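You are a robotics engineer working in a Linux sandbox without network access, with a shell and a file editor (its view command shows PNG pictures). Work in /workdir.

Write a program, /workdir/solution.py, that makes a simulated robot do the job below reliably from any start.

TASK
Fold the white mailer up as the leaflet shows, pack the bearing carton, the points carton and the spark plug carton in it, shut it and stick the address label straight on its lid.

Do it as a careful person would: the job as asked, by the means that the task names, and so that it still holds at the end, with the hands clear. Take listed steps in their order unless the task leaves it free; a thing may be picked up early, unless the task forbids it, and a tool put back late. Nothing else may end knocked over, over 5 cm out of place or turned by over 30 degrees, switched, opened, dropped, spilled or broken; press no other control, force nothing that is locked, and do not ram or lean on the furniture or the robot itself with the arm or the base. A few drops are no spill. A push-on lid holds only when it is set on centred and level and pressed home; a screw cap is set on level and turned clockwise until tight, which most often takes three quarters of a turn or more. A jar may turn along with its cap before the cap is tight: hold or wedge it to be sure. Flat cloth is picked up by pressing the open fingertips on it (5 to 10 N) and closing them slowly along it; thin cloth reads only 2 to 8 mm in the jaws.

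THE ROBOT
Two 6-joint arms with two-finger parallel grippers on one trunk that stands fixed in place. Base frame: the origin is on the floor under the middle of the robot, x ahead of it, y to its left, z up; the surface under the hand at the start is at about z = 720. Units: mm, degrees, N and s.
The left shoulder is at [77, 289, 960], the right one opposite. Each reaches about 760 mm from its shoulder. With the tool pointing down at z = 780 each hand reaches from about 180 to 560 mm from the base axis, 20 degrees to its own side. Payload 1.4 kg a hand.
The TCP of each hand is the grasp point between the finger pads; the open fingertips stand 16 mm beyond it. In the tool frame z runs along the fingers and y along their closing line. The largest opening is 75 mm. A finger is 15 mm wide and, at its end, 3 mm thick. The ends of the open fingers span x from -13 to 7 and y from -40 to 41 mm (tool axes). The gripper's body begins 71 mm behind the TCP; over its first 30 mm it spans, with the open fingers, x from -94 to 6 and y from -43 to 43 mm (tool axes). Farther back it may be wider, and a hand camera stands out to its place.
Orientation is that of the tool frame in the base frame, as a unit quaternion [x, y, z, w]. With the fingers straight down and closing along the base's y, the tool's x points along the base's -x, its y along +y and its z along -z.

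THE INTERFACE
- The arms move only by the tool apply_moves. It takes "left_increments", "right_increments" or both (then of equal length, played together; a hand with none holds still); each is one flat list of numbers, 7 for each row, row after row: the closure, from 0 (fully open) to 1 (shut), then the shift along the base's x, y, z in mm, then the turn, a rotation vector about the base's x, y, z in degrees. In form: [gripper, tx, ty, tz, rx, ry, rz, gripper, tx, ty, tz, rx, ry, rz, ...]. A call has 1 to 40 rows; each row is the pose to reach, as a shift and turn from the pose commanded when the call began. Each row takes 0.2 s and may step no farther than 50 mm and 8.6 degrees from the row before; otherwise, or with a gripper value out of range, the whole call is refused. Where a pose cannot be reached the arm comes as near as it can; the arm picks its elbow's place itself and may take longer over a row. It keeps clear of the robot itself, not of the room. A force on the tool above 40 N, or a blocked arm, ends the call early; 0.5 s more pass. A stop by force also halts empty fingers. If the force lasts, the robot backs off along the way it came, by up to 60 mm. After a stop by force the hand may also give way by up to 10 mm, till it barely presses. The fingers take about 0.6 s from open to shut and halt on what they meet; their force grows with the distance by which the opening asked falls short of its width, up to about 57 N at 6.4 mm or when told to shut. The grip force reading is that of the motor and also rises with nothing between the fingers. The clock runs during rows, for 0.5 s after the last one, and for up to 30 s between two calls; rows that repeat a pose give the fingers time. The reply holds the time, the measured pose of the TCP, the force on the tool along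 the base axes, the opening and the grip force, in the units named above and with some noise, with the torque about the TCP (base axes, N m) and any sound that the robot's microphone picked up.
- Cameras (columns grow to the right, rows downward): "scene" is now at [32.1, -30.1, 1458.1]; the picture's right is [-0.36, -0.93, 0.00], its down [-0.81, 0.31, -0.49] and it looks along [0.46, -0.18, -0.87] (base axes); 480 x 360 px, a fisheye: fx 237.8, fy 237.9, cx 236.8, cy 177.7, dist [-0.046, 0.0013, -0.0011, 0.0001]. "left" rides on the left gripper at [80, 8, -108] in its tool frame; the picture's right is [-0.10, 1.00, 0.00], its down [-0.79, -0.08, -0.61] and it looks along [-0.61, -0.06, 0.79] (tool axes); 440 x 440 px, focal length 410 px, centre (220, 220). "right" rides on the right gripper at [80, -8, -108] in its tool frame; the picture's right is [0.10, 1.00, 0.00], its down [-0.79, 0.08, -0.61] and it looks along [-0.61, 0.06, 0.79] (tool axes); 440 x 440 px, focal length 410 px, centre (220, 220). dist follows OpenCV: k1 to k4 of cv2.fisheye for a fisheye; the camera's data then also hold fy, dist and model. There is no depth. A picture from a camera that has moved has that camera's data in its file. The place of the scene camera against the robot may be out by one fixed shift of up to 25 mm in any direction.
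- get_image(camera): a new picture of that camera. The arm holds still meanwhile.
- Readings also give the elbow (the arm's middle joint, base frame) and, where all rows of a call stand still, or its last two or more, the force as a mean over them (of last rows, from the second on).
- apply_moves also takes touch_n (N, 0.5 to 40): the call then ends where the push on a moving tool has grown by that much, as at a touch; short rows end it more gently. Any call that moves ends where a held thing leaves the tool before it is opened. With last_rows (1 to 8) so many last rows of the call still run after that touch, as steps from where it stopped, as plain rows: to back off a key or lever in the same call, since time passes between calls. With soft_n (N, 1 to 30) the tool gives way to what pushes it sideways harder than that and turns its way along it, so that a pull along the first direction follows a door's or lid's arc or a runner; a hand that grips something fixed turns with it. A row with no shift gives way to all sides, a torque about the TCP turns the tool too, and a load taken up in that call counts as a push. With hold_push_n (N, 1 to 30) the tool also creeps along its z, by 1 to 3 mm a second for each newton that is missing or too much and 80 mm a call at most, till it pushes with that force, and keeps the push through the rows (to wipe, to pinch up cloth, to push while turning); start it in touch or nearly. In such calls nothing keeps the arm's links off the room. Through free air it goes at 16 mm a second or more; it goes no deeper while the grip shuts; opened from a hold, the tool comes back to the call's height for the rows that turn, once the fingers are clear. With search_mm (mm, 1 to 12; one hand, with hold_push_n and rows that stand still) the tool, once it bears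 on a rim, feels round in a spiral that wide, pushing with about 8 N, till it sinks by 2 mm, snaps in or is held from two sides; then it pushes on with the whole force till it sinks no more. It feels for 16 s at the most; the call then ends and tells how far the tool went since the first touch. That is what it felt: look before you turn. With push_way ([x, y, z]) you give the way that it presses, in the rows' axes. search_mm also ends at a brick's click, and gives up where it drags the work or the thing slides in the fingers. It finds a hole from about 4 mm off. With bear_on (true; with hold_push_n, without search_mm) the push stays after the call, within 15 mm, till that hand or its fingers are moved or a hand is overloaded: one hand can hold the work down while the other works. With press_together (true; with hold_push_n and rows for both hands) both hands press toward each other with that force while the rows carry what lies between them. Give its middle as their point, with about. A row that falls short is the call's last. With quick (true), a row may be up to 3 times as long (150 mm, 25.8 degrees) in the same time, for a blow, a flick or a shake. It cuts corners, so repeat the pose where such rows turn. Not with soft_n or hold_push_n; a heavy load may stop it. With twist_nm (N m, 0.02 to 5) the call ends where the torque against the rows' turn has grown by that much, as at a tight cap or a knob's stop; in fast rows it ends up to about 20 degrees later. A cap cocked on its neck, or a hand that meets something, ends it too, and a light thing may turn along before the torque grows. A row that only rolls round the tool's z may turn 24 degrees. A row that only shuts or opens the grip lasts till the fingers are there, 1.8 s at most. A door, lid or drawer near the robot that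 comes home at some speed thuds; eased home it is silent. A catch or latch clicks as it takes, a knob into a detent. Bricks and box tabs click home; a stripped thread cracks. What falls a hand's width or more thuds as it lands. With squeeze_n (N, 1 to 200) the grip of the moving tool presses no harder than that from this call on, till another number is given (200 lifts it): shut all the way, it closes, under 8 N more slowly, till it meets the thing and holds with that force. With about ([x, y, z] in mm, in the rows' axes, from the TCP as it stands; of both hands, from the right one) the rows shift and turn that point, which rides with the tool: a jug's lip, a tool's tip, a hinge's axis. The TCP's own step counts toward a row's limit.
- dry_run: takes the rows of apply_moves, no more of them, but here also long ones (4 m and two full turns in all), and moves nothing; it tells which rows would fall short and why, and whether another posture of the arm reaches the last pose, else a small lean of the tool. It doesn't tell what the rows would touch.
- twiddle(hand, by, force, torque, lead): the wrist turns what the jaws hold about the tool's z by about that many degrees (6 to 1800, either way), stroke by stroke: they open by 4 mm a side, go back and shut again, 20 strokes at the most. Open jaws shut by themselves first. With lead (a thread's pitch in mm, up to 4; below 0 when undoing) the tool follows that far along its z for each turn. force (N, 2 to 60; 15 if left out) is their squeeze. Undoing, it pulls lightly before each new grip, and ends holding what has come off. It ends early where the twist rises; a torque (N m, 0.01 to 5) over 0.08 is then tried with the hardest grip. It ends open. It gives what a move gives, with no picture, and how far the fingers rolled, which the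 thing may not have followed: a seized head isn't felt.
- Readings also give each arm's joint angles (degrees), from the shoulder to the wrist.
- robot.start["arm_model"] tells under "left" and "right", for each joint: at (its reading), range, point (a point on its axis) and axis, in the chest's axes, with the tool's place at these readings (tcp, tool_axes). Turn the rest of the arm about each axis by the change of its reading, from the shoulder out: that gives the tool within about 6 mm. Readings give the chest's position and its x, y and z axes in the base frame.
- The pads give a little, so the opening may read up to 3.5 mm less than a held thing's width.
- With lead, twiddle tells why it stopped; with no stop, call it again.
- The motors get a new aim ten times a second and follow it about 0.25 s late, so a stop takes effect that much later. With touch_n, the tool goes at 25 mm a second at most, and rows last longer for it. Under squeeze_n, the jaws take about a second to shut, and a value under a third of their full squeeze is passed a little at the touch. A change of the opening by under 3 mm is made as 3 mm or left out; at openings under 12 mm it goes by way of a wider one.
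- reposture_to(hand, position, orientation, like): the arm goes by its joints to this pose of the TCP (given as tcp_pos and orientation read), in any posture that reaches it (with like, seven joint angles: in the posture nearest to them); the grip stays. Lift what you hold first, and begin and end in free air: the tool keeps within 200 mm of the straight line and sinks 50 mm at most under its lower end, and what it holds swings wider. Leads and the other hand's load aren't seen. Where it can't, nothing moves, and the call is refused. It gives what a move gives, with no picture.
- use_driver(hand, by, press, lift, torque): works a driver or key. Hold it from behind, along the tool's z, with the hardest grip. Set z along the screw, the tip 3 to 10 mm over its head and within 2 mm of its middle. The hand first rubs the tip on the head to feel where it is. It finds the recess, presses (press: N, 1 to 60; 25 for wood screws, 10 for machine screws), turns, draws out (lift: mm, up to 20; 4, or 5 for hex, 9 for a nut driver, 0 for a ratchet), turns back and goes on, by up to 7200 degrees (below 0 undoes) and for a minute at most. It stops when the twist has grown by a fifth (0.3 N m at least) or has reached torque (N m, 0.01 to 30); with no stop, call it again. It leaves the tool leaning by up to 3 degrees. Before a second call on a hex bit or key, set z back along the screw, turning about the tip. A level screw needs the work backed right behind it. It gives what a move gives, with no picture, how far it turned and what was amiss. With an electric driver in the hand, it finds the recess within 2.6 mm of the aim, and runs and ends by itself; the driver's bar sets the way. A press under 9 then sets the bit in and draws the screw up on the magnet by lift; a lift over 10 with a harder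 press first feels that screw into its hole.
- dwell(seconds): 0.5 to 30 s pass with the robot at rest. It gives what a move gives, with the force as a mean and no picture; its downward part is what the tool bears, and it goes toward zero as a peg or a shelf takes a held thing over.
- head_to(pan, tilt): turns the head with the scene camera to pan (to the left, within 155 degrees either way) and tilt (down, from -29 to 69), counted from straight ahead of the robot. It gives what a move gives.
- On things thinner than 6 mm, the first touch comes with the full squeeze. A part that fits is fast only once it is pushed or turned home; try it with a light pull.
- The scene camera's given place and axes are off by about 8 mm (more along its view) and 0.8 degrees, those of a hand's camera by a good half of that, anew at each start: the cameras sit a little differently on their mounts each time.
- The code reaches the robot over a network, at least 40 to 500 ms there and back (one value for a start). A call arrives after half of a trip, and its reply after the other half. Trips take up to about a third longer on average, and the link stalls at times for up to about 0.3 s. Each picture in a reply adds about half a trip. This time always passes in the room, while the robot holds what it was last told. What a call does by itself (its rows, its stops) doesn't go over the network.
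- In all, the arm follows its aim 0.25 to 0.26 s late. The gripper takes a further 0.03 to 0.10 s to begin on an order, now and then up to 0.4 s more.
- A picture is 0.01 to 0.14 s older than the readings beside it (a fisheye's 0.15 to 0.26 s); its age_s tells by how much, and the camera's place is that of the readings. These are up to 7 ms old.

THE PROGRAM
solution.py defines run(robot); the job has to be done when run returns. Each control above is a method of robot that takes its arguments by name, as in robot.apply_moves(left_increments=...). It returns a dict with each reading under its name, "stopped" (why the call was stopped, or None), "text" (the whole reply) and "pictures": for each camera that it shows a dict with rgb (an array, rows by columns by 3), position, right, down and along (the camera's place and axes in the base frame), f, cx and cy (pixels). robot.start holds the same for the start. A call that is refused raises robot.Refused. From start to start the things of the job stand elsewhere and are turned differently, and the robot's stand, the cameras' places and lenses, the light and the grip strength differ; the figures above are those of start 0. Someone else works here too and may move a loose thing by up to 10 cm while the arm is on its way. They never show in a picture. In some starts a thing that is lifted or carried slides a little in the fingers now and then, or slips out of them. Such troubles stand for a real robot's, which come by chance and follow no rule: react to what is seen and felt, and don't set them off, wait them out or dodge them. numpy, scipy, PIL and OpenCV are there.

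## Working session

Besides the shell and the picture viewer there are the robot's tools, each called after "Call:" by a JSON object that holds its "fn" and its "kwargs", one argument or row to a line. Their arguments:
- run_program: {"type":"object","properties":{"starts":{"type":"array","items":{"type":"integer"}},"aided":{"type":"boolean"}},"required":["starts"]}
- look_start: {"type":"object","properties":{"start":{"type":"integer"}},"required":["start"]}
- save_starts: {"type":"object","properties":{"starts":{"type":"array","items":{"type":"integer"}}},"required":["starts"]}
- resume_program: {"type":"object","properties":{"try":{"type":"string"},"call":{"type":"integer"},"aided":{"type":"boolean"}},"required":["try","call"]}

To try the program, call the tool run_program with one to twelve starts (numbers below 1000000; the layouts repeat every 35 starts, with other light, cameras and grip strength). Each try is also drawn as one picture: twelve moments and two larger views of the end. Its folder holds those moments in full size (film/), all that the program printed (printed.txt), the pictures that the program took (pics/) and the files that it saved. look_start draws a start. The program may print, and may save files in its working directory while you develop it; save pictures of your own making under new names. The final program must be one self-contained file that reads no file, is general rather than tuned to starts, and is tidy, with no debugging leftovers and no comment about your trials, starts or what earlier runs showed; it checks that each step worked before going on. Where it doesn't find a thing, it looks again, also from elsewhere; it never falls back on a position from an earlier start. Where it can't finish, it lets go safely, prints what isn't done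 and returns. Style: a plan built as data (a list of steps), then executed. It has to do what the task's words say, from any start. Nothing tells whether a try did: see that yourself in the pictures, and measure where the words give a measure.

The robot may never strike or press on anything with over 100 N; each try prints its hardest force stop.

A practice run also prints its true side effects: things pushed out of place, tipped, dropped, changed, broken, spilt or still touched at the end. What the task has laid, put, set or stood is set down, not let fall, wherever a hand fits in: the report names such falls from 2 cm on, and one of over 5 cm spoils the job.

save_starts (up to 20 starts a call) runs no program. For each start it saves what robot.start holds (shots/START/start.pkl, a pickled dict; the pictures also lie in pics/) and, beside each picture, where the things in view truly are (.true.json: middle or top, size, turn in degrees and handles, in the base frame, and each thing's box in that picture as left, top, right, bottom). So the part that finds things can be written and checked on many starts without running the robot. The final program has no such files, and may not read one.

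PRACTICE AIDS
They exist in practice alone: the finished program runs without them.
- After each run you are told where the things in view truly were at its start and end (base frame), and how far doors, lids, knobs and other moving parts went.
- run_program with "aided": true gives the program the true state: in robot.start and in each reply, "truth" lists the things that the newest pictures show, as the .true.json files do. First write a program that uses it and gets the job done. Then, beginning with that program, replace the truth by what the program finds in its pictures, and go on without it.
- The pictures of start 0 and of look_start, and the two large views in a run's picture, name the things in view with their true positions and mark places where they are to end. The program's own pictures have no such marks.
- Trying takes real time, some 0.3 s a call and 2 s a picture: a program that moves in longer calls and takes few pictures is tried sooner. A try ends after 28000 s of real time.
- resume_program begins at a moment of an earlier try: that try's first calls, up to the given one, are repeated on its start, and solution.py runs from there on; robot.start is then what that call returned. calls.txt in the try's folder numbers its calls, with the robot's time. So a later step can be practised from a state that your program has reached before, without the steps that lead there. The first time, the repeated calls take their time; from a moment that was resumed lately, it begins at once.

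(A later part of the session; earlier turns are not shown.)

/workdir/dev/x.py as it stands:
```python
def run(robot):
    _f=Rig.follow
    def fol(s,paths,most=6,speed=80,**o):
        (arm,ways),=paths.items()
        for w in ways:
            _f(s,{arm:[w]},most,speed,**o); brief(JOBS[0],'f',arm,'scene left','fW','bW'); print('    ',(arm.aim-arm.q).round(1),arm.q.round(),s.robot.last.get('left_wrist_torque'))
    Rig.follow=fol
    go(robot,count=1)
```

```bash
cd /workdir; echo 'def run(robot): go(robot)' > dev/x.py; wc src/* dev/*.py dev/*.sh; cat src/b_arm.py
```

```text
   152    552   3719 src/a_geom.py
   357   2462  19020 src/b_arm.py
    54    351   2662 src/b_box.py
   349   2351  17684 src/c_see.py
    74    465   3842 src/d_cal.py
   292   1616  14616 src/e_job.py
   262   1727  13461 src/e_place.py
   357   2066  17553 src/f_fold.py
   161    849   7835 src/g_lid.py
   103    618   4922 src/h_label.py
    90    452   4004 src/k_plan.py
    40    107   2794 dev/back1.py
    29     96   2239 dev/back2_ears.py
    17     46    958 dev/cam.py
   157    668   9795 dev/devlib.py
     7     52    502 dev/ed.py
    71    234   5081 dev/fit0.py
    34    115   2282 dev/full.py
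    12     40    778 dev/full1.py
    20     81   1437 dev/holdscan.py
    12     31    697 dev/kfit.py
    40     86   1909 dev/kin.py
    10     43    525 dev/lab1.py
    21     51   1458 dev/label0.py
     6     18    192 dev/lay.py
    15     69    972 dev/lidscan.py
    95    477   7777 dev/mock.py
    13     51   1086 dev/off.py
    32    122   2907 dev/pack0.py
    11     39    774 dev/plans.py
    23    120   1710 dev/pose.py
    40    154   2022 dev/region.py
    51    234   3212 dev/scan.py
    22     96   1331 dev/scan2.py
    54    208   3745 dev/shape.py
    16     79   1067 dev/sheet.py
    34    123   2913 dev/side1.py
     9     26    554 dev/t.py
    11     48    587 dev/t1.py
     8     40    505 dev/times.py
    10     28    582 dev/why.py
     1      3     26 dev/x.py
    34     74   1608 dev/x0.py
    22     52   1296 dev/x1.py
    38     99   1857 dev/x2.py
    26     74   1243 dev/x3.py
     2     20    143 dev/build.sh
     2     29    233 dev/m.sh
     3     44    303 dev/o.sh
  3299  17486 178418 total
# ---------------------------------------------------------------- arms

JOINT_RANGE = np.array([[-148, 173], [-88, 118], [28, 175], [-88, 88], [2, 178], [-118, 118]], float)
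FRICTION = np.array([0.28, 1.08, 0.68, 0.6, 0.62, 0.62])     # how far each joint trails its aim
STIFFNESS = np.array([80.0, 80.0, 80.0, 10.0, 10.0, 10.0])   # N m / rad
YIELD = 0.6                                                  # the share of the sag that a push causes too
OPEN = 75.0
TIP = shift(1, 0, 16)                                        # between the fingertips, from the TCP
FLANGE = shift(166.3, 0, -44) @ ry(90)
MOST_LEAN = 25.0                                             # off a wanted pose that is out of reach
HAND = ((1, 2, 11, 6), (-2, 3, 0, 10), (-8, 6, -15, 16), (-14, 13, -38, 21), (-48, 13, -46, 20),     # x, y, z, radius
        (-14, 28, -71, 27), (-44, 28, -71, 27), (-75, 28, -71, 27), (-44, 0, -105, 33), (-44, 0, -135, 33), (-44, 0, -170, 36),
        (10, 0, -123, 11), (32, 0, -123, 11), (54, 0, -123, 11), (88, 8, -118, 21))

# What an arm's readings are off by, and how far that may be: joint zeros, sag under the arm's own
# weight, the place and lean of its foot, and the seat of its camera.
ZERO, SAG, FOOT, MOUNT, GEAR = slice(0, 6), slice(6, 12), slice(12, 18), slice(18, 24), slice(24, 30)
ARM_MEAN = np.r_[np.zeros(6), 0, 0.07, 0.15, 1.0, 2.0, 0.5, np.zeros(4), -1.0, 0, np.zeros(12)]
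ARM_SPREAD = np.r_[1.5, 1.5, 1.5, 3, 3, 3, 0.01, 0.05, 0.15, 0.5, 0.8, 0.5, 8, 5, 4, 0.5, 0.6, 0.01,
                   6, 4, 8, 0.6, 0.6, 0.6, 0.4, 0.2, 0.3, 0.3, 0.5, 0.1]


def chain(side, q):
    """The TCP's pose, and a point on each joint's axis and that axis, for the joint angles q."""
    links = ((shift(60, 300 * side, 960), 2, -side, q[0]), (shift(20), 1, 1, q[1]),
             (shift(z=264), 1, 1, q[2] - 90), (shift(245, 0, 60), 1, 1, q[3]),
             (shift(74), 2, side, q[4] - 90), (np.eye(4), 0, -side, q[5]))
    T, points, axes = np.eye(4), [], []
    for link, axis, sign, angle in links:
        T = T @ link @ turn(axis, sign * angle)
        points.append(T[:3, 3])
        axes.append(sign * T[:3, axis])
    return T @ FLANGE, np.array(points), np.array(axes)


def joints_for(side, T):
    """The joint angles for a TCP pose, and the room left to the nearest limit (below 0: out of reach)."""
    wrist = apply(T, [-44, 0, -166.3]) - [60, 300 * side, 960]
    swing = np.degrees(np.arctan2(wrist[1], wrist[0]))
    z, wrist = rotate(rz(-swing), [T[:3, 2], wrist])
    q5 = 90 + side * np.degrees(np.arcsin(np.clip(z[1], -1, 1)))
    pitch = wrap(np.degrees(np.arctan2(-z[2], z[0])) - 90) + 90
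    x, y = wrist[0] - 20 - 74 * cos(pitch), wrist[2] + 74 * sin(pitch)
    upper, fore, span = 264.0, np.hypot(245, 60), np.hypot(x, y)
    bend = np.arccos(np.clip((span ** 2 - upper ** 2 - fore ** 2) / (2 * upper * fore), -1, 1))
    q2 = np.degrees(np.arctan2(x, y) - np.arctan2(fore * np.sin(bend), upper + fore * np.cos(bend)))
    q3 = np.degrees(bend + np.arctan2(60, 245))
    roll = inv(rz(swing) @ ry(pitch) @ rz(side * (q5 - 90))) @ T @ ry(-90)
    q = np.array([-side * swing, q2, q3, pitch - q2 - q3 + 90, q5,
                  -side * np.degrees(np.arctan2(roll[2, 1], roll[1, 1]))])
    return q, min((q - JOINT_RANGE[:, 0]).min(), (JOINT_RANGE[:, 1] - q).min(), upper + fore - span)


def off_deck(side, q):
    """The room that the wrist and the camera have to the deck that stands out from the robot's trunk."""
    (x, _, z), (cx, _, cz) = apply(chain(side, q)[0], [(-44, 0, -166.3), (95, 0, -118)])
    return np.array([max(x - 205, z - 975), max(cx - 164, cz - 915, 790 - cz)]) / 2


def pose_of(position, *axes):
    T = shift(*position)
    u, _, v = np.linalg.svd(np.array(axes, float).T)
    T[:3, :3] = u @ v
    return T


class Arm:
    """One arm: its readings, what it was last told, and where its fingertips truly are."""

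    def __init__(self, name, reply):
        self.name, self.side = name, 1 if name == "left" else -1
        self.errors = ARM_MEAN.copy()
        self.read(reply)
        picture = reply["pictures"][name]
        self.lens = inv(chain(self.side, self.q)[0]) @ pose_of(
            picture["position"], picture["right"], picture["down"], picture["along"])
        self.aim = self.q.copy()        # the joint angles last commanded
        self.lead = np.zeros(6)         # the part of the aim that overcomes the joints' friction
        self.goal = self.q.copy()       # the readings wanted
        self.push = np.zeros(6)         # the force and the torque (N mm) wanted at the fingertips
        self.extra = np.zeros(3)        # the part of that force that keeps them on their path
        self.width = self.opening
        self.adrift = False             # whether a row that fell short has left the aim unsure

    def read(self, reply):
        if self.name + "_joint angles" in reply:
            self.q = np.delete(np.array(reply[self.name + "_joint angles"], float), 2)
            self.opening = reply[self.name + "_opening"]
            self.grip_force = reply[self.name + "_finger_force"]
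            self.force = np.array(reply.get(self.name + "_mean force", reply[self.name + "_force"]), float)

    def bent(self, q, errors):
        """How far the links stand from the readings q."""
        T, points, axes = chain(self.side, q)
        weights = ((8.0, apply(T, [-35, 0, -120]), 6), (10.0, (points[2] + points[3]) / 2, 3), (5.0, points[3], 3))
        load = sum((np.arange(6) < reach) * (axes * np.cross(at - points, -newtons * UP)).sum(1)
                   for newtons, at, reach in weights) / 1000
        return errors[ZERO] + errors[SAG] * load + errors[GEAR] * (q - [30, 25, 90, 50, 90, 0]) / 60

    def foot(self, errors):
        shoulder = shift(60, 300 * self.side, 960)
        return shoulder @ nudge(errors[FOOT]) @ inv(shoulder)

    def tcp(self, q, errors):
        return self.foot(errors) @ chain(self.side, q + self.bent(q, errors))[0]

    def camera(self, q, errors):
        return self.tcp(q, errors) @ self.lens @ nudge(errors[MOUNT])

    def tip_at(self, q):
        return self.tcp(q, self.errors) @ TIP

    @property
    def tip(self):
        torque = np.radians(self.aim - self.lead - self.q) * STIFFNESS
        return self.tip_at(self.q - YIELD * self.errors[SAG] * torque)

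    @property
    def wanted(self):
        return self.tip_at(self.goal)

    def exact(self, tip):
        """The readings at which the fingertips truly have this pose, and the room left to the limits and the trunk."""
        true, room = joints_for(self.side, inv(self.foot(self.errors)) @ tip @ inv(TIP))
        q = true - self.bent(true - self.errors[ZERO], self.errors)
        q = true - self.bent(q, self.errors)
        return q, min(room, (q - JOINT_RANGE[:, 0]).min(), (JOINT_RANGE[:, 1] - q).min(), *off_deck(self.side, q))

    def room(self, *tips):
        return min(self.exact(tip)[1] for tip in tips)

    def solve(self, tip, push=np.zeros(6)):
        """The readings that bring the fingertips to this pose or, with the least lean, to its place."""
        q, room = self.exact(tip)
        give = self.give(q, push)
        low, high = JOINT_RANGE[:, 0] + 3 - np.minimum(give, 0), JOINT_RANGE[:, 1] - 3 - np.maximum(give, 0)
        on_deck = lambda q: np.minimum(off_deck(self.side, q + give) - 3, 0)
        if room > 3 and (low < q).all() and (q < high).all() and not on_deck(q).any():
            return q

        def misses(q):
            T = self.tip_at(q)
            return np.r_[(T - tip)[:3, 3], 0.15 * rotvec(T @ inv(tip)), on_deck(q)]

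        fit = least_squares(misses, np.clip(q, low + 0.1, high - 0.1), bounds=(low, high), ftol=1e-3, max_nfev=15)
        if np.linalg.norm(fit.fun) > 0.15 * MOST_LEAN:
            raise Failed("the %s hand can't reach %s" % (self.name, tip[:3, 3].round()))
        #@ LEANS.append((self.name,np.linalg.norm(fit.fun)/0.15))
        return fit.x

    def body(self, q, width):
        """Balls that cover the arm and its hand: their middles and radii."""
        T, points, axes = chain(self.side, q + self.bent(q, self.errors))
        hand = np.array([(x, y * s + width / 2 * s * (z > -60), z, r) for x, y, z, r in HAND for s in (-1, 1)])
        fore = points[3] - points[2]
        crook = points[2] + 0.057 * fore + 0.231 * np.cross(fore, axes[2])
        links = [np.linspace((*a, r), (*b, r), count) for a, b, r, count in (
            (points[1], points[2], 42, 8), (crook, points[3], 38, 9), (points[3], points[4], 38, 3),
            (points[4], points[4] + 66 * self.side * axes[4], 38, 3))]
        balls = np.vstack([np.c_[apply(T, hand[:, :3]), hand[:, 3]], *links])
        return apply(self.foot(self.errors), balls[:, :3]), balls[:, 3]

    def give(self, q, push):
        """How far the joints' aim has to lie beyond q for the fingertips to push with this force and torque."""
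        T, points, axes = chain(self.side, q)
        torque = (axes * (np.cross((T @ TIP)[:3, 3] - points, push[:3]) + push[3:])).sum(1) / 1000
        return np.degrees(torque / STIFFNESS) + YIELD * self.errors[SAG] * torque

    def stride(self, begin, end):
        return gap(chain(self.side, begin)[0], chain(self.side, end)[0])

    def increments(self, rows):
        """Rows of (joint aims, opening) as apply_moves takes them."""
        origin, flat = chain(self.side, self.aim)[0], []
        for aim, width in rows:
            T = chain(self.side, aim)[0]
            flat += [1 - width / OPEN, *(T[:3, 3] - origin[:3, 3]), *rotvec(T @ inv(origin))]
        return [float(v) for v in flat]

    def fall_short(self, before, report):
        """A row that is out of reach leaves the aim on the way to it from the row before. Gives the distance left."""
        missing = np.array(re.search(r"short by ([\d.]+) mm and ([\d.]+)", report).groups(), float)
        share = missing @ (1, 3) / max(np.dot(self.stride(before, self.aim), (1, 3)), 1e-6)
        self.aim, self.adrift = self.aim + min(share, 1) * (before - self.aim), True
        return missing @ (1, 3)

    def softness(self):
        """How far the fingertips give way, in mm for each newton, as a 3 x 3 matrix."""
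        return np.array([self.tip_at(self.goal + self.give(self.goal, push))[:3, 3] - self.wanted[:3, 3]
                         for push in np.eye(6)[:3]]).T


class Way:
    """A stretch of one hand's motion: where it ends, and its opening and push there.

    Along the direction loose, Rig.follow lets the push alone rule.
    """

    def __init__(self, tip=None, width=None, push=None, joints=None, loose=(0, 0, 0)):
        self.tip, self.width, self.joints, self.loose = tip, width, joints, np.array(loose, float)
        self.push = None if push is None else np.r_[push, np.zeros(6 - len(push))]

    def placed(self, frame, side):
        """This Way, given in frame, in the base frame; for side -1 its mirror image."""
        T = frame @ np.diag([side, 1, 1, 1])
        tip = None if self.tip is None else T @ self.tip @ np.diag([1, side, 1, 1])
        push = None if self.push is None else np.r_[rotate(T, self.push[:3]), side * rotate(T, self.push[3:])]
        return Way(tip, self.width, push, self.joints, rotate(T, self.loose))


def as_way(step):
    return step if isinstance(step, Way) else Way(step)


SLACK = Way(push=(0, 0, 0))


class Rig:
    """The robot's two arms, moved so that the true fingertips follow given paths."""

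    def __init__(self, robot):
        self.robot = robot
        self.left, self.right = Arm("left", robot.start), Arm("right", robot.start)
        self.arms = (self.left, self.right)
        self.heard, self.calls = "", 0

    def call(self, control, **arguments):
        self.calls += 1
        reply = getattr(self.robot, control)(**arguments)
        for arm in self.arms:
            arm.read(reply)
        self.heard += str(reply.get("heard") or "")
        return reply

    def wait(self, seconds=0.5):
        self.call("dwell", seconds=seconds)

    def send(self, aims, **options):
        """Plays rows of (joint aims, opening) for one or both arms."""
        arms, rows = list(aims), list(zip(*aims.values()))
        while rows:
            played = [(0, [(arm.aim, arm.width) for arm in arms])]          # each with the count of rows done by then
            for number, row in enumerate(rows):
                last = played[-1][1]
                size = max(max(np.divide(arm.stride(a[0], b[0]), (45, 7.5))) for arm, a, b in zip(arms, last, row))
                played += [(number + (s == 1), [(a[0] + s * (b[0] - a[0]), b[1]) for a, b in zip(last, row)])
                           for s in np.linspace(0, 1, int(size) + 2)[1:]]
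            played = played[:41]
            reply = self.call("apply_moves", **options, **{
                arm.name + "_increments": arm.increments([row[k] for _, row in played[1:]]) for k, arm in enumerate(arms)})
            short = {arm: reply[key] for arm in arms for key in reply if key.startswith(arm.name + " hand out of reach")}
            ended = re.search(r"row (\d+)", reply["stopped"] or "".join(short.values()))
            played = played[:1 + int(ended.group(1))] if ended else played
            for arm, end in zip(arms, played[-1][1]):
                arm.aim, arm.width = end
            if reply["stopped"]:
                #@ print('   stop dev',*[(a.name[0],a.aim-a.q,np.round(gap(a.tip_at(a.aim),a.tip_at(a.q))),a.q.round()) for a in arms])
                self.resume(arms)
                if "left the tool" not in reply["stopped"]:
                    raise Failed("a move was cut short: " + reply["stopped"])
            elif short and max([arm.fall_short(played[-2][1][arms.index(arm)][0], text) for arm, text in short.items()]) > 22:
                raise Failed("a pose is out of reach: " + "; ".join(short.values()))
            rows = rows[min(played[-1][0], len(rows) - 1) if reply["stopped"] else max(played[-1][0], bool(short)):]

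    def anchor(self, arm):
        """Gives a free hand its pose outright, so that its aim is sure again."""
        T = chain(arm.side, arm.goal)[0]
        self.call("reposture_to", hand=arm.name, position=T[:3, 3].tolist(), like=np.insert(arm.goal, 2, 0).tolist(),
                  orientation=Rotation.from_matrix(T[:3, :3]).as_quat().tolist())
        arm.aim, arm.lead, arm.adrift = arm.goal, np.zeros(6), False

    def resume(self, moving):
        """A stop makes both arms slack; the one that stood still takes up its push again."""
        held = {arm: [(arm.aim, arm.width)] for arm in self.arms if arm not in moving}
        for arm in self.arms:
            arm.aim, arm.adrift = arm.q.copy(), False
        if held:
            self.send(held)

    def grip(self, arm, width, squeeze=200):
        self.send({arm: [(arm.aim, width)]}, squeeze_n=squeeze)

    def move(self, paths, speed=120.0, **options):
        """Moves one or both hands through lists of Ways, stretch by stretch in step."""
        paths = {arm: list(map(as_way, ways)) for arm, ways in paths.items()}
        aims = {arm: [] for arm in paths}
        state = {arm: (arm.goal, arm.width, arm.push, arm.lead) for arm in paths}
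        for k in range(max(map(len, paths.values()))):
            ways = {arm: ways[k] if k < len(ways) else Way() for arm, ways in paths.items()}
            count = max(self.rows_for(arm, state[arm], way, speed) for arm, way in ways.items())
            for arm, way in ways.items():
                q0, width0, push0, lead = state[arm]
                width = width0 if way.width is None else way.width
                push = push0 if way.push is None else way.push
                q, begin = q0, arm.tip_at(q0)
                for s in np.arange(1, count + 1) / count:
                    last, pushing = q, push0 + s * (push - push0)
                    if way.joints is not None:
                        q = q0 + s * (way.joints - q0)
                    else:
                        q = arm.solve(begin if way.tip is None else blend(begin, way.tip, s), pushing)
                    lead, give = np.clip(lead + 12 * (q - last), -FRICTION, FRICTION), arm.give(q, pushing)
                    #@ LOADS.append((arm.name,round(np.abs(give[3:]).max(),1),round(np.abs(give[:3]).max(),1)))
                    aims[arm].append((q + lead + give, width0 + s * (width - width0)))
                state[arm] = q, width, push, lead
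        for arm in paths:
            arm.goal, _, arm.push, arm.lead = state[arm]
            arm.extra = arm.extra * arm.push.any()
        self.send(aims, **options)

    def follow(self, paths, most=6.0, speed=80.0, **options):
        """As move, but with up to so many newtons more, where the work holds the fingertips off their path."""
        for k in range(max(map(len, paths.values()))):
            step = {}
            for arm, ways in paths.items():
                way = as_way(ways[min(k, len(ways) - 1)])
                firm = np.eye(3) - np.outer(way.loose, way.loose)
                extra = firm @ (arm.extra + 0.8 * np.linalg.solve(
                    firm @ arm.softness() @ firm + np.eye(3), (arm.wanted - arm.tip)[:3, 3]))
                arm.extra = extra * min(1.0, most / max(np.linalg.norm(extra), 1e-6))
                step[arm] = [Way(way.tip, way.width, np.r_[arm.extra, 0, 0, 0] + (0 if way.push is None else way.push))]
            self.move(step, speed, **options)

    @staticmethod
    def rows_for(arm, state, way, speed):
        q0, width, push, _ = state
        begin = arm.tip_at(q0)
        end = way.tip if way.tip is not None else begin if way.joints is None else arm.tip_at(way.joints)
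        distance, angle = gap(begin, end)
        swing = np.abs(arm.exact(end)[0] - q0).max()
        rows = max(distance / (0.2 * speed), max(angle, swing) / min(0.05 * speed, 5.0))
        if way.joints is not None:
            rows = max(rows, np.abs(way.joints - q0)[:3].sum() / (0.025 * speed))
        if way.width is not None:
            rows = max(rows, abs(way.width - width) / (0.4 * speed))
        if way.push is not None:
            rows = max(rows, np.linalg.norm((way.push - push) / [2, 2, 2, 150, 150, 150]))
        return max(1, int(np.ceil(rows)))

    def settle(self, *arms, within=0.8, tries=4):
        """Trims the aim of free hands till the readings are the wanted ones."""
        for _ in range(tries):
            self.wait()
            aims = {}
            for arm in arms:
                distance, angle = gap(arm.tip, arm.wanted)
                if distance > within or angle > within:
                    miss = arm.goal - arm.q
                    onward = np.sign(miss) == np.sign(arm.lead)
                    trimmed = np.where(onward, arm.lead + miss, np.sign(miss) * 0.85 * FRICTION)
                    arm.lead = np.where(np.abs(miss) > 0.12, np.clip(trimmed, -3, 3), arm.lead)
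                    aims[arm] = [(arm.goal + arm.lead + arm.give(arm.goal, arm.push), arm.width)]
            if not aims:
                return
            self.send(aims)
```

```bash
cd /workdir; cat src/f_fold.py
```

```text
# ---------------------------------------------------------------- folding

OUT, BACK = np.array([-1.0, 0, 0]), np.array([0, 1.0, 0])


def prise(job, arm, panel, reach, along, leans, camera, angle):
    """Lifts a panel's edge off the table: one finger stands behind its crease, the other closes on its edge."""
    hinge, behind = crease(panel, {}), 9
    span = min(reach + behind + 10, OPEN + 4)

    def leaning(lean, a, span=None, height=0):
        chord = np.array([reach * cos(a) + behind, reach * sin(a) - CARD])
        return (hinge @ shift(-behind, along, CARD / 2 + height + 5 * abs(sin(lean)))
                @ ry(-np.degrees(np.arctan2(chord[1], chord[0])))
                @ tool(((span or np.linalg.norm(chord)) / 2, 0, 0), (0, sin(lean), -cos(lean)), (0, camera, 0)))

    lean = job.handiest(arm, leans, lambda lean: [leaning(lean, 0), leaning(lean, angle)])
    pose = partial(leaning, lean)
    press, squeeze = between(abs(lean), ((0, 26, 20), (20, 22, 17), (38, 19, 15)))
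    squeeze += 3 * job.setbacks

    def push(down, lift):
        standing = rotate(hinge, (0, (down - lift) * sin(lean / 3.5), -down))
        return np.r_[standing + lift * UP, np.cross(rotate(hinge, (-(reach + behind) / 2, 0, 0)), standing - lift * UP)]

    job.swing(arm, Way(pose(0, span, 80), span - 4))
    job.confirm()
    #@ job.look(arm)
    job.move(arm, pose(0, span, 8))
    job.rig.settle(arm)
    job.move(arm, pose(0, span), Way(push=push(press / 1.8, -press / 4)), speed=25)
    job.move(arm, Way(pose(0, reach + behind + 3), reach + behind - 4), speed=25, squeeze_n=squeeze)
    job.rig.grip(arm, 0, squeeze)
    #@ brief(job,'caught',arm,'')
    if arm.opening > 0.7 * reach:
        job.move(arm, *[Way(pose(a), push=push(press, 3)) for a in steps(0, angle, 6)], speed=25)
        job.rig.wait(8)
    lifted = arm.opening > 0.7 * reach
    #@ brief(job,'prised',arm,'','fW','Llidwing','LinW','LWtop','RinW','RWtop')
    job.move(arm, Way(push=push(8, 0)), speed=50)
    job.rig.grip(arm, span - 4)
    job.move(arm, SLACK, pose(angle * 0.75, span, 12), pose(angle / 3, span, 60), speed=50)
    job.stand_off(arm)
    if not lifted:
        raise Failed("the edge slipped from the finger")
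    job.angles[panel.replace("left", arm.name)] = 0.56 * (angle - 9)


def prise_side(job, arm):
    prise(job, arm, "left inner", 59.2, 0, (-20,), 1, 44)


def prise_front(job, arm):
    prise(job, arm, "front", 61, -45, (0,), -1, 28)


def prise_wing(job, arm):
    prise(job, arm, "left wing", 52.2, -188, range(-18, -39, -4), 1, 36)


def hold_down(job, arm, point, width, lean, force=19):
    """Holds the mailer down at a point of its floor with a hand whose fingers run down along lean."""
    along = np.r_[lean, -np.sqrt(1 - np.dot(lean, lean))]
    aside = -unit(np.r_[lean, 0])
    pose = lambda height, back=0: tool(np.r_[point, height] + back * aside, along, aside)
    job.swing(arm, Way(pose(100, 20), width))
    job.confirm()
    job.move(arm, pose(55), pose(14, -6))
    job.rig.settle(arm)
    job.move(arm, pose(5), Way(push=force * np.r_[0.4 * along[:2], -1]), speed=40)
    job.confirm()
    return lambda: job.move(arm, SLACK, pose(20, 3), pose(70, 40), pose(120, 55), shift(x=-210) @ pose(130, 55))


def hold_floor(job, arm, x):
    """Holds a mailer whose front and back walls stand down by its floor, with shut fingers."""
    pose = lambda height=0: shift(x, 0, 3 + height) @ heading(60, 57, 150)
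    job.swing(arm, Way(pose(10) @ shift(z=-130), 0))
    job.confirm()
    job.move(arm, pose(10) @ shift(z=-130), pose(10))
    job.rig.settle(arm)
    job.move(arm, pose(), Way(push=(1, 1, -17)), speed=40)
    job.confirm()
    return lambda: job.move(arm, SLACK, pose(10), pose(10) @ shift(z=-130))


def fold_front(job, arm, top=155):
    """Raises the front wall with a finger under its edge, and creases it by bending it well past upright."""
    hinge = crease("front", {})

    def fork(a, out=0, height=0, width=None):
        tilt, reach, usual = between(a, ((15, 30, 50, 24), (70, 14, 50, 24), (80, 14, 48, 28), (110, 14, 41, 40)))
        along = unit((-sin(tilt), np.clip((a - 20) / 160, 0, 0.7), -cos(tilt)))
        point = apply(ry(-a), (61, -45, -1.4)) + 11 * along if a < 90 - tilt else apply(ry(-a), (reach, -45, -1.4))
        return Way(hinge @ by_finger(tool(point + [out, 0, height], along, (0, -1, 0)), (1, 0, 0), width or usual), width or usual)

    def pushing(a):
        return Way(fork(a).tip, fork(a).width, rotate(hinge @ ry(-a), np.interp(a, (20, 140), (3.5, 6.5)) * UP))

    release = hold_down(job, job.other(arm), (-50, 55), OPEN, (sin(42), 0))
    first = np.clip(job.angles["front"], 11, 100)
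    job.swing(arm, fork(first, 16, 60, 24 + first / 4))
    #@ job.look(arm)
    job.move(arm, fork(first, 16, 0, 24 + first / 4))
    job.rig.settle(arm)
    job.move(arm, fork(first), pushing(first + 9), speed=30)
    #@ job.assume=lambda s:{'front':20+s*(top-20)}; TOUCH.add('front')
    job.follow(arm, *map(pushing, (*steps(first + 9, top, 10), top)), most=8)
    #@ brief(job,'front',arm,'','fW')
    job.rig.wait(10)
    #@ job.assume=lambda s:{'front':top-s*(top-80)}
    job.move(arm, *[Way(fork(a).tip, fork(a).width, (0, 0, 0)) for a in steps(top, 92, 12)], speed=60)
    #@ job.assume={'front':85}
    job.move(arm, fork(88, width=12), fork(74, width=6), speed=40)
    #@ brief(job,'eased',arm,'','fW')
    job.move(arm, fork(82, 8, width=22), fork(82, 8, 70, 22))
    job.angles["front"] = 84
    release()
    job.stand_off(*job.arms)


def fold_back(job, arm, top=155):
    """The back wall has no free edge, so it is raised by the lid's left wing."""
    helper = job.other(arm)
    #@ job.assume={'front':93}; TOUCH.update(['left wing','lid']); K=('fW','bW','lid','Llidwing')

    def angles(a):
        return {"back": a, "left wing": np.interp(a, (0, 45, 90, 125), (28, 22, 10, -12)),
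                "lid": np.interp(a, (0, 15, 45, 60, 138, 165), (0, 11, 11, 7, 7, -30))}

    def jaws(a, point, dip, skew, width):
        """The jaws round the wing, with the lower finger's tip at a point of the lid's frame."""
        lid = folded("lid", angles(a))
        along = rotate(lid, (cos(skew) * cos(dip), sin(skew), -cos(skew) * sin(dip)))
        normal = rotate(lid, (sin(dip), 0, cos(dip)))
        return by_finger(tool(apply(lid, point), along, np.cross(along, normal)), -normal, width - 3)

    def fork(a):
        x, y, z, dip, skew, width = (np.interp(a, (4, 15, 35, 56), values) for values in (
            (-92, -90, -90, -90), (198, 196, 190, 184), (-6, -4, -3, -2), (38, 32, 24, 22), (20, 15, 0, -22), (28, 22, 16, 14)))
        return Way(jaws(a, (x, y, z), dip, skew, width), width, rotate(rx(a), 2.8 * UP))

    pinch = lambda a, dip=None: jaws(a, (-90, 184, -1), angles(a)["left wing"] if dip is None else dip, -22, 3)

    def raised(a):
        radial = rotate(rx(a + 4), BACK)
        return Way(pinch(a), 0, rotate(rx(a + 4), 3.2 * UP) - np.interp(a, (56, 75, 95), (0, 2, 11)) * radial, loose=radial)

    def lowered(a, share=1.0, dip=None):
        return Way(pinch(a, dip), 0, share * np.array([0, -0.8, -np.interp(a, (100, 138), (11, 7))]), loose=UP)

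    release = hold_down(job, helper, (5, 0), OPEN, (0, sin(38)))
    #@ job.assume={'front':93,'left wing':14}
    entry = [jaws(0, (x, y, z), dip, 20, 30) for x, y, z, dip in (
        (-156, 184, 2.5, 50), (-134, 186, 2.5, 48), (-122, 188, 2.5, 46), (-114, 190, 3, 42), (-106, 193, 4, 40),
        (-99, 196, 5, 38), (-94, 198, 6, 38))]
    job.swing(arm, Way(shift(z=60) @ entry[0], 30))
    #@ job.look(arm)
    job.move(arm, shift(z=3) @ entry[0])
    job.rig.settle(arm)
    job.move(arm, *entry[:2], speed=30)
    #@ brief(job,'under',arm,'',*K); job.assume=None
    job.follow(arm, *entry[2:], speed=40)
    #@ job.assume=lambda s:{'front':93,**angles(56*s)}
    job.follow(arm, *map(fork, [*steps(0, 16, 4), *steps(16, 56, 7)]), most=5)
    #@ job.assume={'front':93,**angles(56)}
    job.move(arm, Way(pinch(56), 8), speed=40)
    job.rig.grip(arm, 0, 30)
    arm.extra = np.zeros(3)
    #@ brief(job,'pinch',arm,'',*K); job.assume=lambda s:{'front':93,**angles(56+39*s)}
    job.follow(arm, *map(raised, steps(56, 95, 7)), most=2)
    #@ job.assume={'front':93,**angles(95)}
    release()
    #@ job.assume=lambda s:{'front':93,**angles(95+43*s)}
    job.follow(arm, *map(lowered, steps(95, 138, 6.5)), most=2)
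    #@ brief(job,'138',arm,'',*K); job.assume={'front':93,**angles(138)}

    def presser(a, force=0, height=0):
        point = apply(folded("back", {"back": a}), (-45, 61.5 + 46, -1 - height))
        return Way(tool(point, (sin(35), -0.15, -cos(35)), OUT), 0, force * unit((0, -0.5 * sin(a), -1)))

    job.angles.update(angles(138))
    job.swing(helper, Way(shift(-110, 0, 60) @ presser(138, height=40).tip, 0))
    job.move(helper, presser(138, height=25))
    job.move(helper, presser(138, 5), speed=40)
    #@ job.assume=lambda s:{'front':93,**angles(138+(top-138)*s)}; TOUCH.add('back')
    pressed = *steps(138, top, 5), top, top
    job.rig.follow(job.placed({arm: [Way(pinch(a), push=(0, 0, np.interp(a, (138, 155), (-4, 2)))) for a in pressed],
                               helper: [presser(a, 11) for a in pressed]}), most=6)
    job.rig.wait(10)
    #@ brief(job,'pressed',helper,'',*K); job.assume=lambda s:{'front':93,**angles(top+(138-top)*s)}
    job.rig.move(job.placed({arm: [lowered(138)], helper: [presser(138)]}), speed=40)
    #@ job.assume={'front':93,**angles(138)}
    job.move(helper, presser(138, height=25), shift(-170, 0, 80) @ presser(138, height=25).tip)
    #@ job.assume=lambda s:{'front':93,**angles(138-55*s)}
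    job.move(arm, lowered(125, 0.7, -8), lowered(110, 0.5, -4), lowered(100, 0.3, -2), lowered(92, 0.2, 0), lowered(83, 0, 0), speed=60)
    #@ brief(job,'returned',arm,'',*K); job.assume={'front':85,'back':83}
    job.move(arm, SLACK)
    job.rig.grip(arm, 26)
    job.draw_back(arm, 75, speed=60)
    job.angles.update(back=85, lid=0)
    job.stand_off(*job.arms)


STANDING = {"front": 90, "back": 90}


EAR_SWEEPS = {      # the ear's angle, and the fingers' heading as they push it
    "left back ear": ((-40, 5, 42, 75), (20, -5, 40, 75), (50, 10, 38, 90), (80, 28, 32, 102), (135, 48, 30, 118), (165, 58, 30, 132)),
    "left front ear": ((-65, 50, 65, 70), (-10, 60, 58, 70), (50, 32, 52, 45), (110, 2, 55, 15), (165, -28, 50, -28))}


def fold_ear(job, arm, name, first, top=165):
    """Sweeps an ear into the mailer with shut fingers."""
    wall = name.split()[1]

    def stick(a, back=0):
        lean = np.interp(a, (60, 140), (min(job.angles[wall], 90), 88))
        point = apply(folded(name, {wall: lean, name: a}), (-140, 90 if wall == "back" else -90, -5))
        return shift(*point) @ heading(*between(a, EAR_SWEEPS[name])) @ shift(z=-back)

    #@ K=('LfE','LbE','RfE','RbE','bW','fW'); sd=arm.name; nm=name.replace('left',sd); TOUCH.add(nm); base=dict(job.assume)
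    job.move(arm, Way(stick(first, 60), 0), stick(first))
    for a in steps(first, top, 15):
        #@ job.assume={**base,nm:max(base[nm],a-8)}
        job.follow(arm, stick(a), most=3)
        if gap(arm.tip, arm.wanted)[0] > 15:
            raise Failed("the %s ear jams" % wall)
    job.rig.wait(8)
    #@ brief(job,name[5:],arm,'',*K); job.assume=lambda s:{**base,nm:max(95,top-s*(top-70))}
    job.move(arm, *[Way(stick(a), push=(0, 0, 0)) for a in steps(top, 70, 20)])
    #@ job.assume={**base,nm:95}
    job.move(arm, stick(70, 80))


WALL_GRIPS = {      # on the flat blank: the grip, and the push that it takes there to hold the wall upright
    "front": (tool((-68, -100, CARD / 2), (sin(22), cos(22), 0), OUT), 4.0),
    "back": (tool((-90, 184, CARD / 2), (cos(22), -sin(22), 0), -BACK), 1.8)}


def set_wall(job, arm, name, first, last):
    """Takes the front wall by its top, or the back wall by the lid's wing, and turns it from about first to last."""
    grasp, force = WALL_GRIPS[name]
    pose = lambda a, back=0: folded(name, {name: a}) @ grasp @ shift(z=-back)
    #@ K=('LfE','LbE','RfE','RbE','bW','fW','lid','Llidwing'); TOUCH.add(name); base=dict(job.assume); job.assume={**base,name:first}
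    job.swing(arm, Way(pose(first, 75), 70))
    job.move(arm, pose(first))
    job.rig.grip(arm, 0, 20)
    #@ brief(job,'gripped',arm,'',*K); job.assume=lambda s:{**base,name:first+s*(last-first)}
    job.follow(arm, *[Way(pose(a), push=rotate(folded(name, {name: a}), np.interp(a, (76, 94), (0, force)) * UP))
                      for a in (*steps(first, last, 6), last)], most=force / 2)
    job.rig.wait(4)
    #@ brief(job,'righted',arm,'',*K); job.assume={**base,name:min(last,90)}
    job.angles[name] = min(last, 90)
    job.move(arm, Way(pose(job.angles[name]), push=(0, 0, 0)))
    job.rig.grip(arm, 40)
    job.draw_back(arm, 75)


def fold_ears(job, arm):
    #@ job.assume=dict(job.angles)
    release = hold_floor(job, job.other(arm), -12)
    free = job.angles.get(job.other(arm).name + " outer", 0) < 45
    for name in STANDING:
        if free and job.angles[name] > 90:      # the ear's corner would drag on the floor
            set_wall(job, arm, name, job.angles[name], 80)
    job.swing(arm, Way(shift(-220, 55, 140) @ heading(10, 45, 70), 0))
    fold_ear(job, arm, "left back ear", -38)
    fold_ear(job, arm, "left front ear", -65)
    job.angles.update({arm.name + " front ear": 92, arm.name + " back ear": 92})
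    if free:
        for name in STANDING:       # folding an ear pushes its wall out
            set_wall(job, arm, name, 76, 94)
    release()
    job.stand_off(job.other(arm))
    job.swing(arm, Way(shift(-130, -70, 145) @ heading(0, 70, 90), OPEN))
    #@ job.look(arm); brief(job,'ears',arm,'','LfE','LbE','RfE','RbE','bW','fW')
    job.stand_off(arm)


def fold_side(job, arm):
    """Raises the side wall at the arm's side, rolls it over the ears and clicks its tabs home."""
    def jaws(x, z, tilt, lean, width):
        """The inner finger's tip is at x and z; with a tilt, the outer finger's is lower."""
        T = tool((x, 0, z), (sin(tilt) * cos(lean), sin(lean), -cos(tilt) * cos(lean)), -BACK)
        return T @ shift(0, np.sign(T[:3, 1] @ OUT) * width / 2, 0)

    def pushing(outer, top, inner, reach, force, drag=0.0):
        panel = folded("left inner", {"left outer": outer, "left top": top, "left inner": inner})
        x, _, z = apply(panel, (-171 - reach, 0, -2))
        tilt, lean, width = between(outer, ((0, 45, 0, 0), (20, 42, 2, 0), (50, 35, 14, 20), (90, 25, 28, 52)))
        return Way(jaws(x, z, tilt, lean, width), width, rotate(panel, (-drag, 0, force)))

    def astride(z, force):
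        x, tilt = between(z, ((20, -90, 0), (26, -79, 5), (32, -70, 10), (40, -63, 16), (50, -59, 22), (70, -58, 25)))
        width = (x + 105) / cos(tilt)
        return Way(jaws(x, z, tilt, 28, width), width, (np.interp(z, (25, 55), (0, 3.5)), 0.25 * force, -force))

    def finger():
        return apply(inv(job.frame) @ arm.tip, [(0, -arm.opening / 2, 0), (0, arm.opening / 2, 0)])[:, ::2].dot(
            np.diag([arm.side, 1])).max(0)

    #@ K=[k.replace('L',arm.name[0].upper()) for k in ('LoutW','LWtop','LinW','bW','fW')]; sd=arm.name; TOUCH.update([sd+' inner',sd+' outer',sd+' top'])
    #@ A=lambda f,t,i:{k.replace('left',sd):v for k,v in {**STANDING,'left outer':f,'left top':t,'left inner':i,'left front ear':90,'left back ear':90}.items()}; job.assume=A(0,0,19)
    entry = lambda x, height=0: Way(jaws(x, 4 + height, 45, 0, 0), 0)
    first = job.angles.get(job.other(arm).name + " outer", 0) < 45
    release = hold_floor(job, job.other(arm), -40 if first else -14)
    job.swing(arm, entry(-245, 80))
    #@ job.look(arm)
    job.move(arm, entry(-245, 4))
    job.rig.settle(arm)
    job.move(arm, entry(-213), speed=40)
    #@ job.assume=lambda s:A(90*s,5,25)
    job.follow(arm, *[pushing(a, 5, 25, np.interp(a, (40, 90), (32, 20)), 2.2) for a in (0, 5, *range(10, 91, 10))], most=4)
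    #@ brief(job,'up',arm,'',*K); job.assume=A(90,15,32)
    job.move(arm, pushing(90, 5, 25, 14, 3))
    job.move(job.other(arm), Way(push=(6, 1, -18)))
    for force in np.arange(7, 18, 1.5):
        job.move(arm, pushing(90, 15, 32, 14, force, 1.5), speed=30)
        job.rig.wait()
        #@ brief(job,'%.1f %s'%(force,finger()),arm,'',*K)
        if finger()[0] > -80 or globals().get("MOCK"):
            break
    else:
        raise Failed("the side wall's top crease doesn't give")
    #@ job.assume=None
    force, z = 5.0, 78.0
    for _ in range(25):
        job.move(arm, astride(z - 7, force), speed=40)
        job.rig.wait()
        sunk, z = z - finger()[1], finger()[1]
        force = np.clip(force + (6 - sunk) / 5, 3, 14)
        #@ brief(job,'%.1f %s'%(force,finger()),arm,'',*K)
        if z < 28 or globals().get('MOCK') and _>6:
            break
    #@ brief(job,'rolled',arm,arm.name,*K)
    job.move(job.other(arm), Way(push=(1, 1, -17)))
    job.rig.wait(6)
    job.move(arm, Way(jaws(-92, 27, 0, 26, 16), 22, (0, 0, 0)), speed=30)
    job.rig.heard = ""
    job.rig.grip(arm, 0)
    job.rig.grip(arm, 7)
    for force in (8, 14, 20, 24, 28):
        job.move(arm, Way(jaws(-92, 24, 0, 26, 16), push=(0, 0.25 * force, -force)), speed=40)
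        job.rig.wait()
        #@ brief(job,'down%d'%force,arm,'',*K)
        if "click" in job.rig.heard:
            break
    job.move(arm, SLACK)
    job.rig.grip(arm, 30)
    job.draw_back(arm, 90)
    job.angles.update({arm.name + " outer": 90, arm.name + " top": 80, arm.name + " inner": 100})
    #@ job.assume=None
    release()
    job.stand_off(*job.arms)
```

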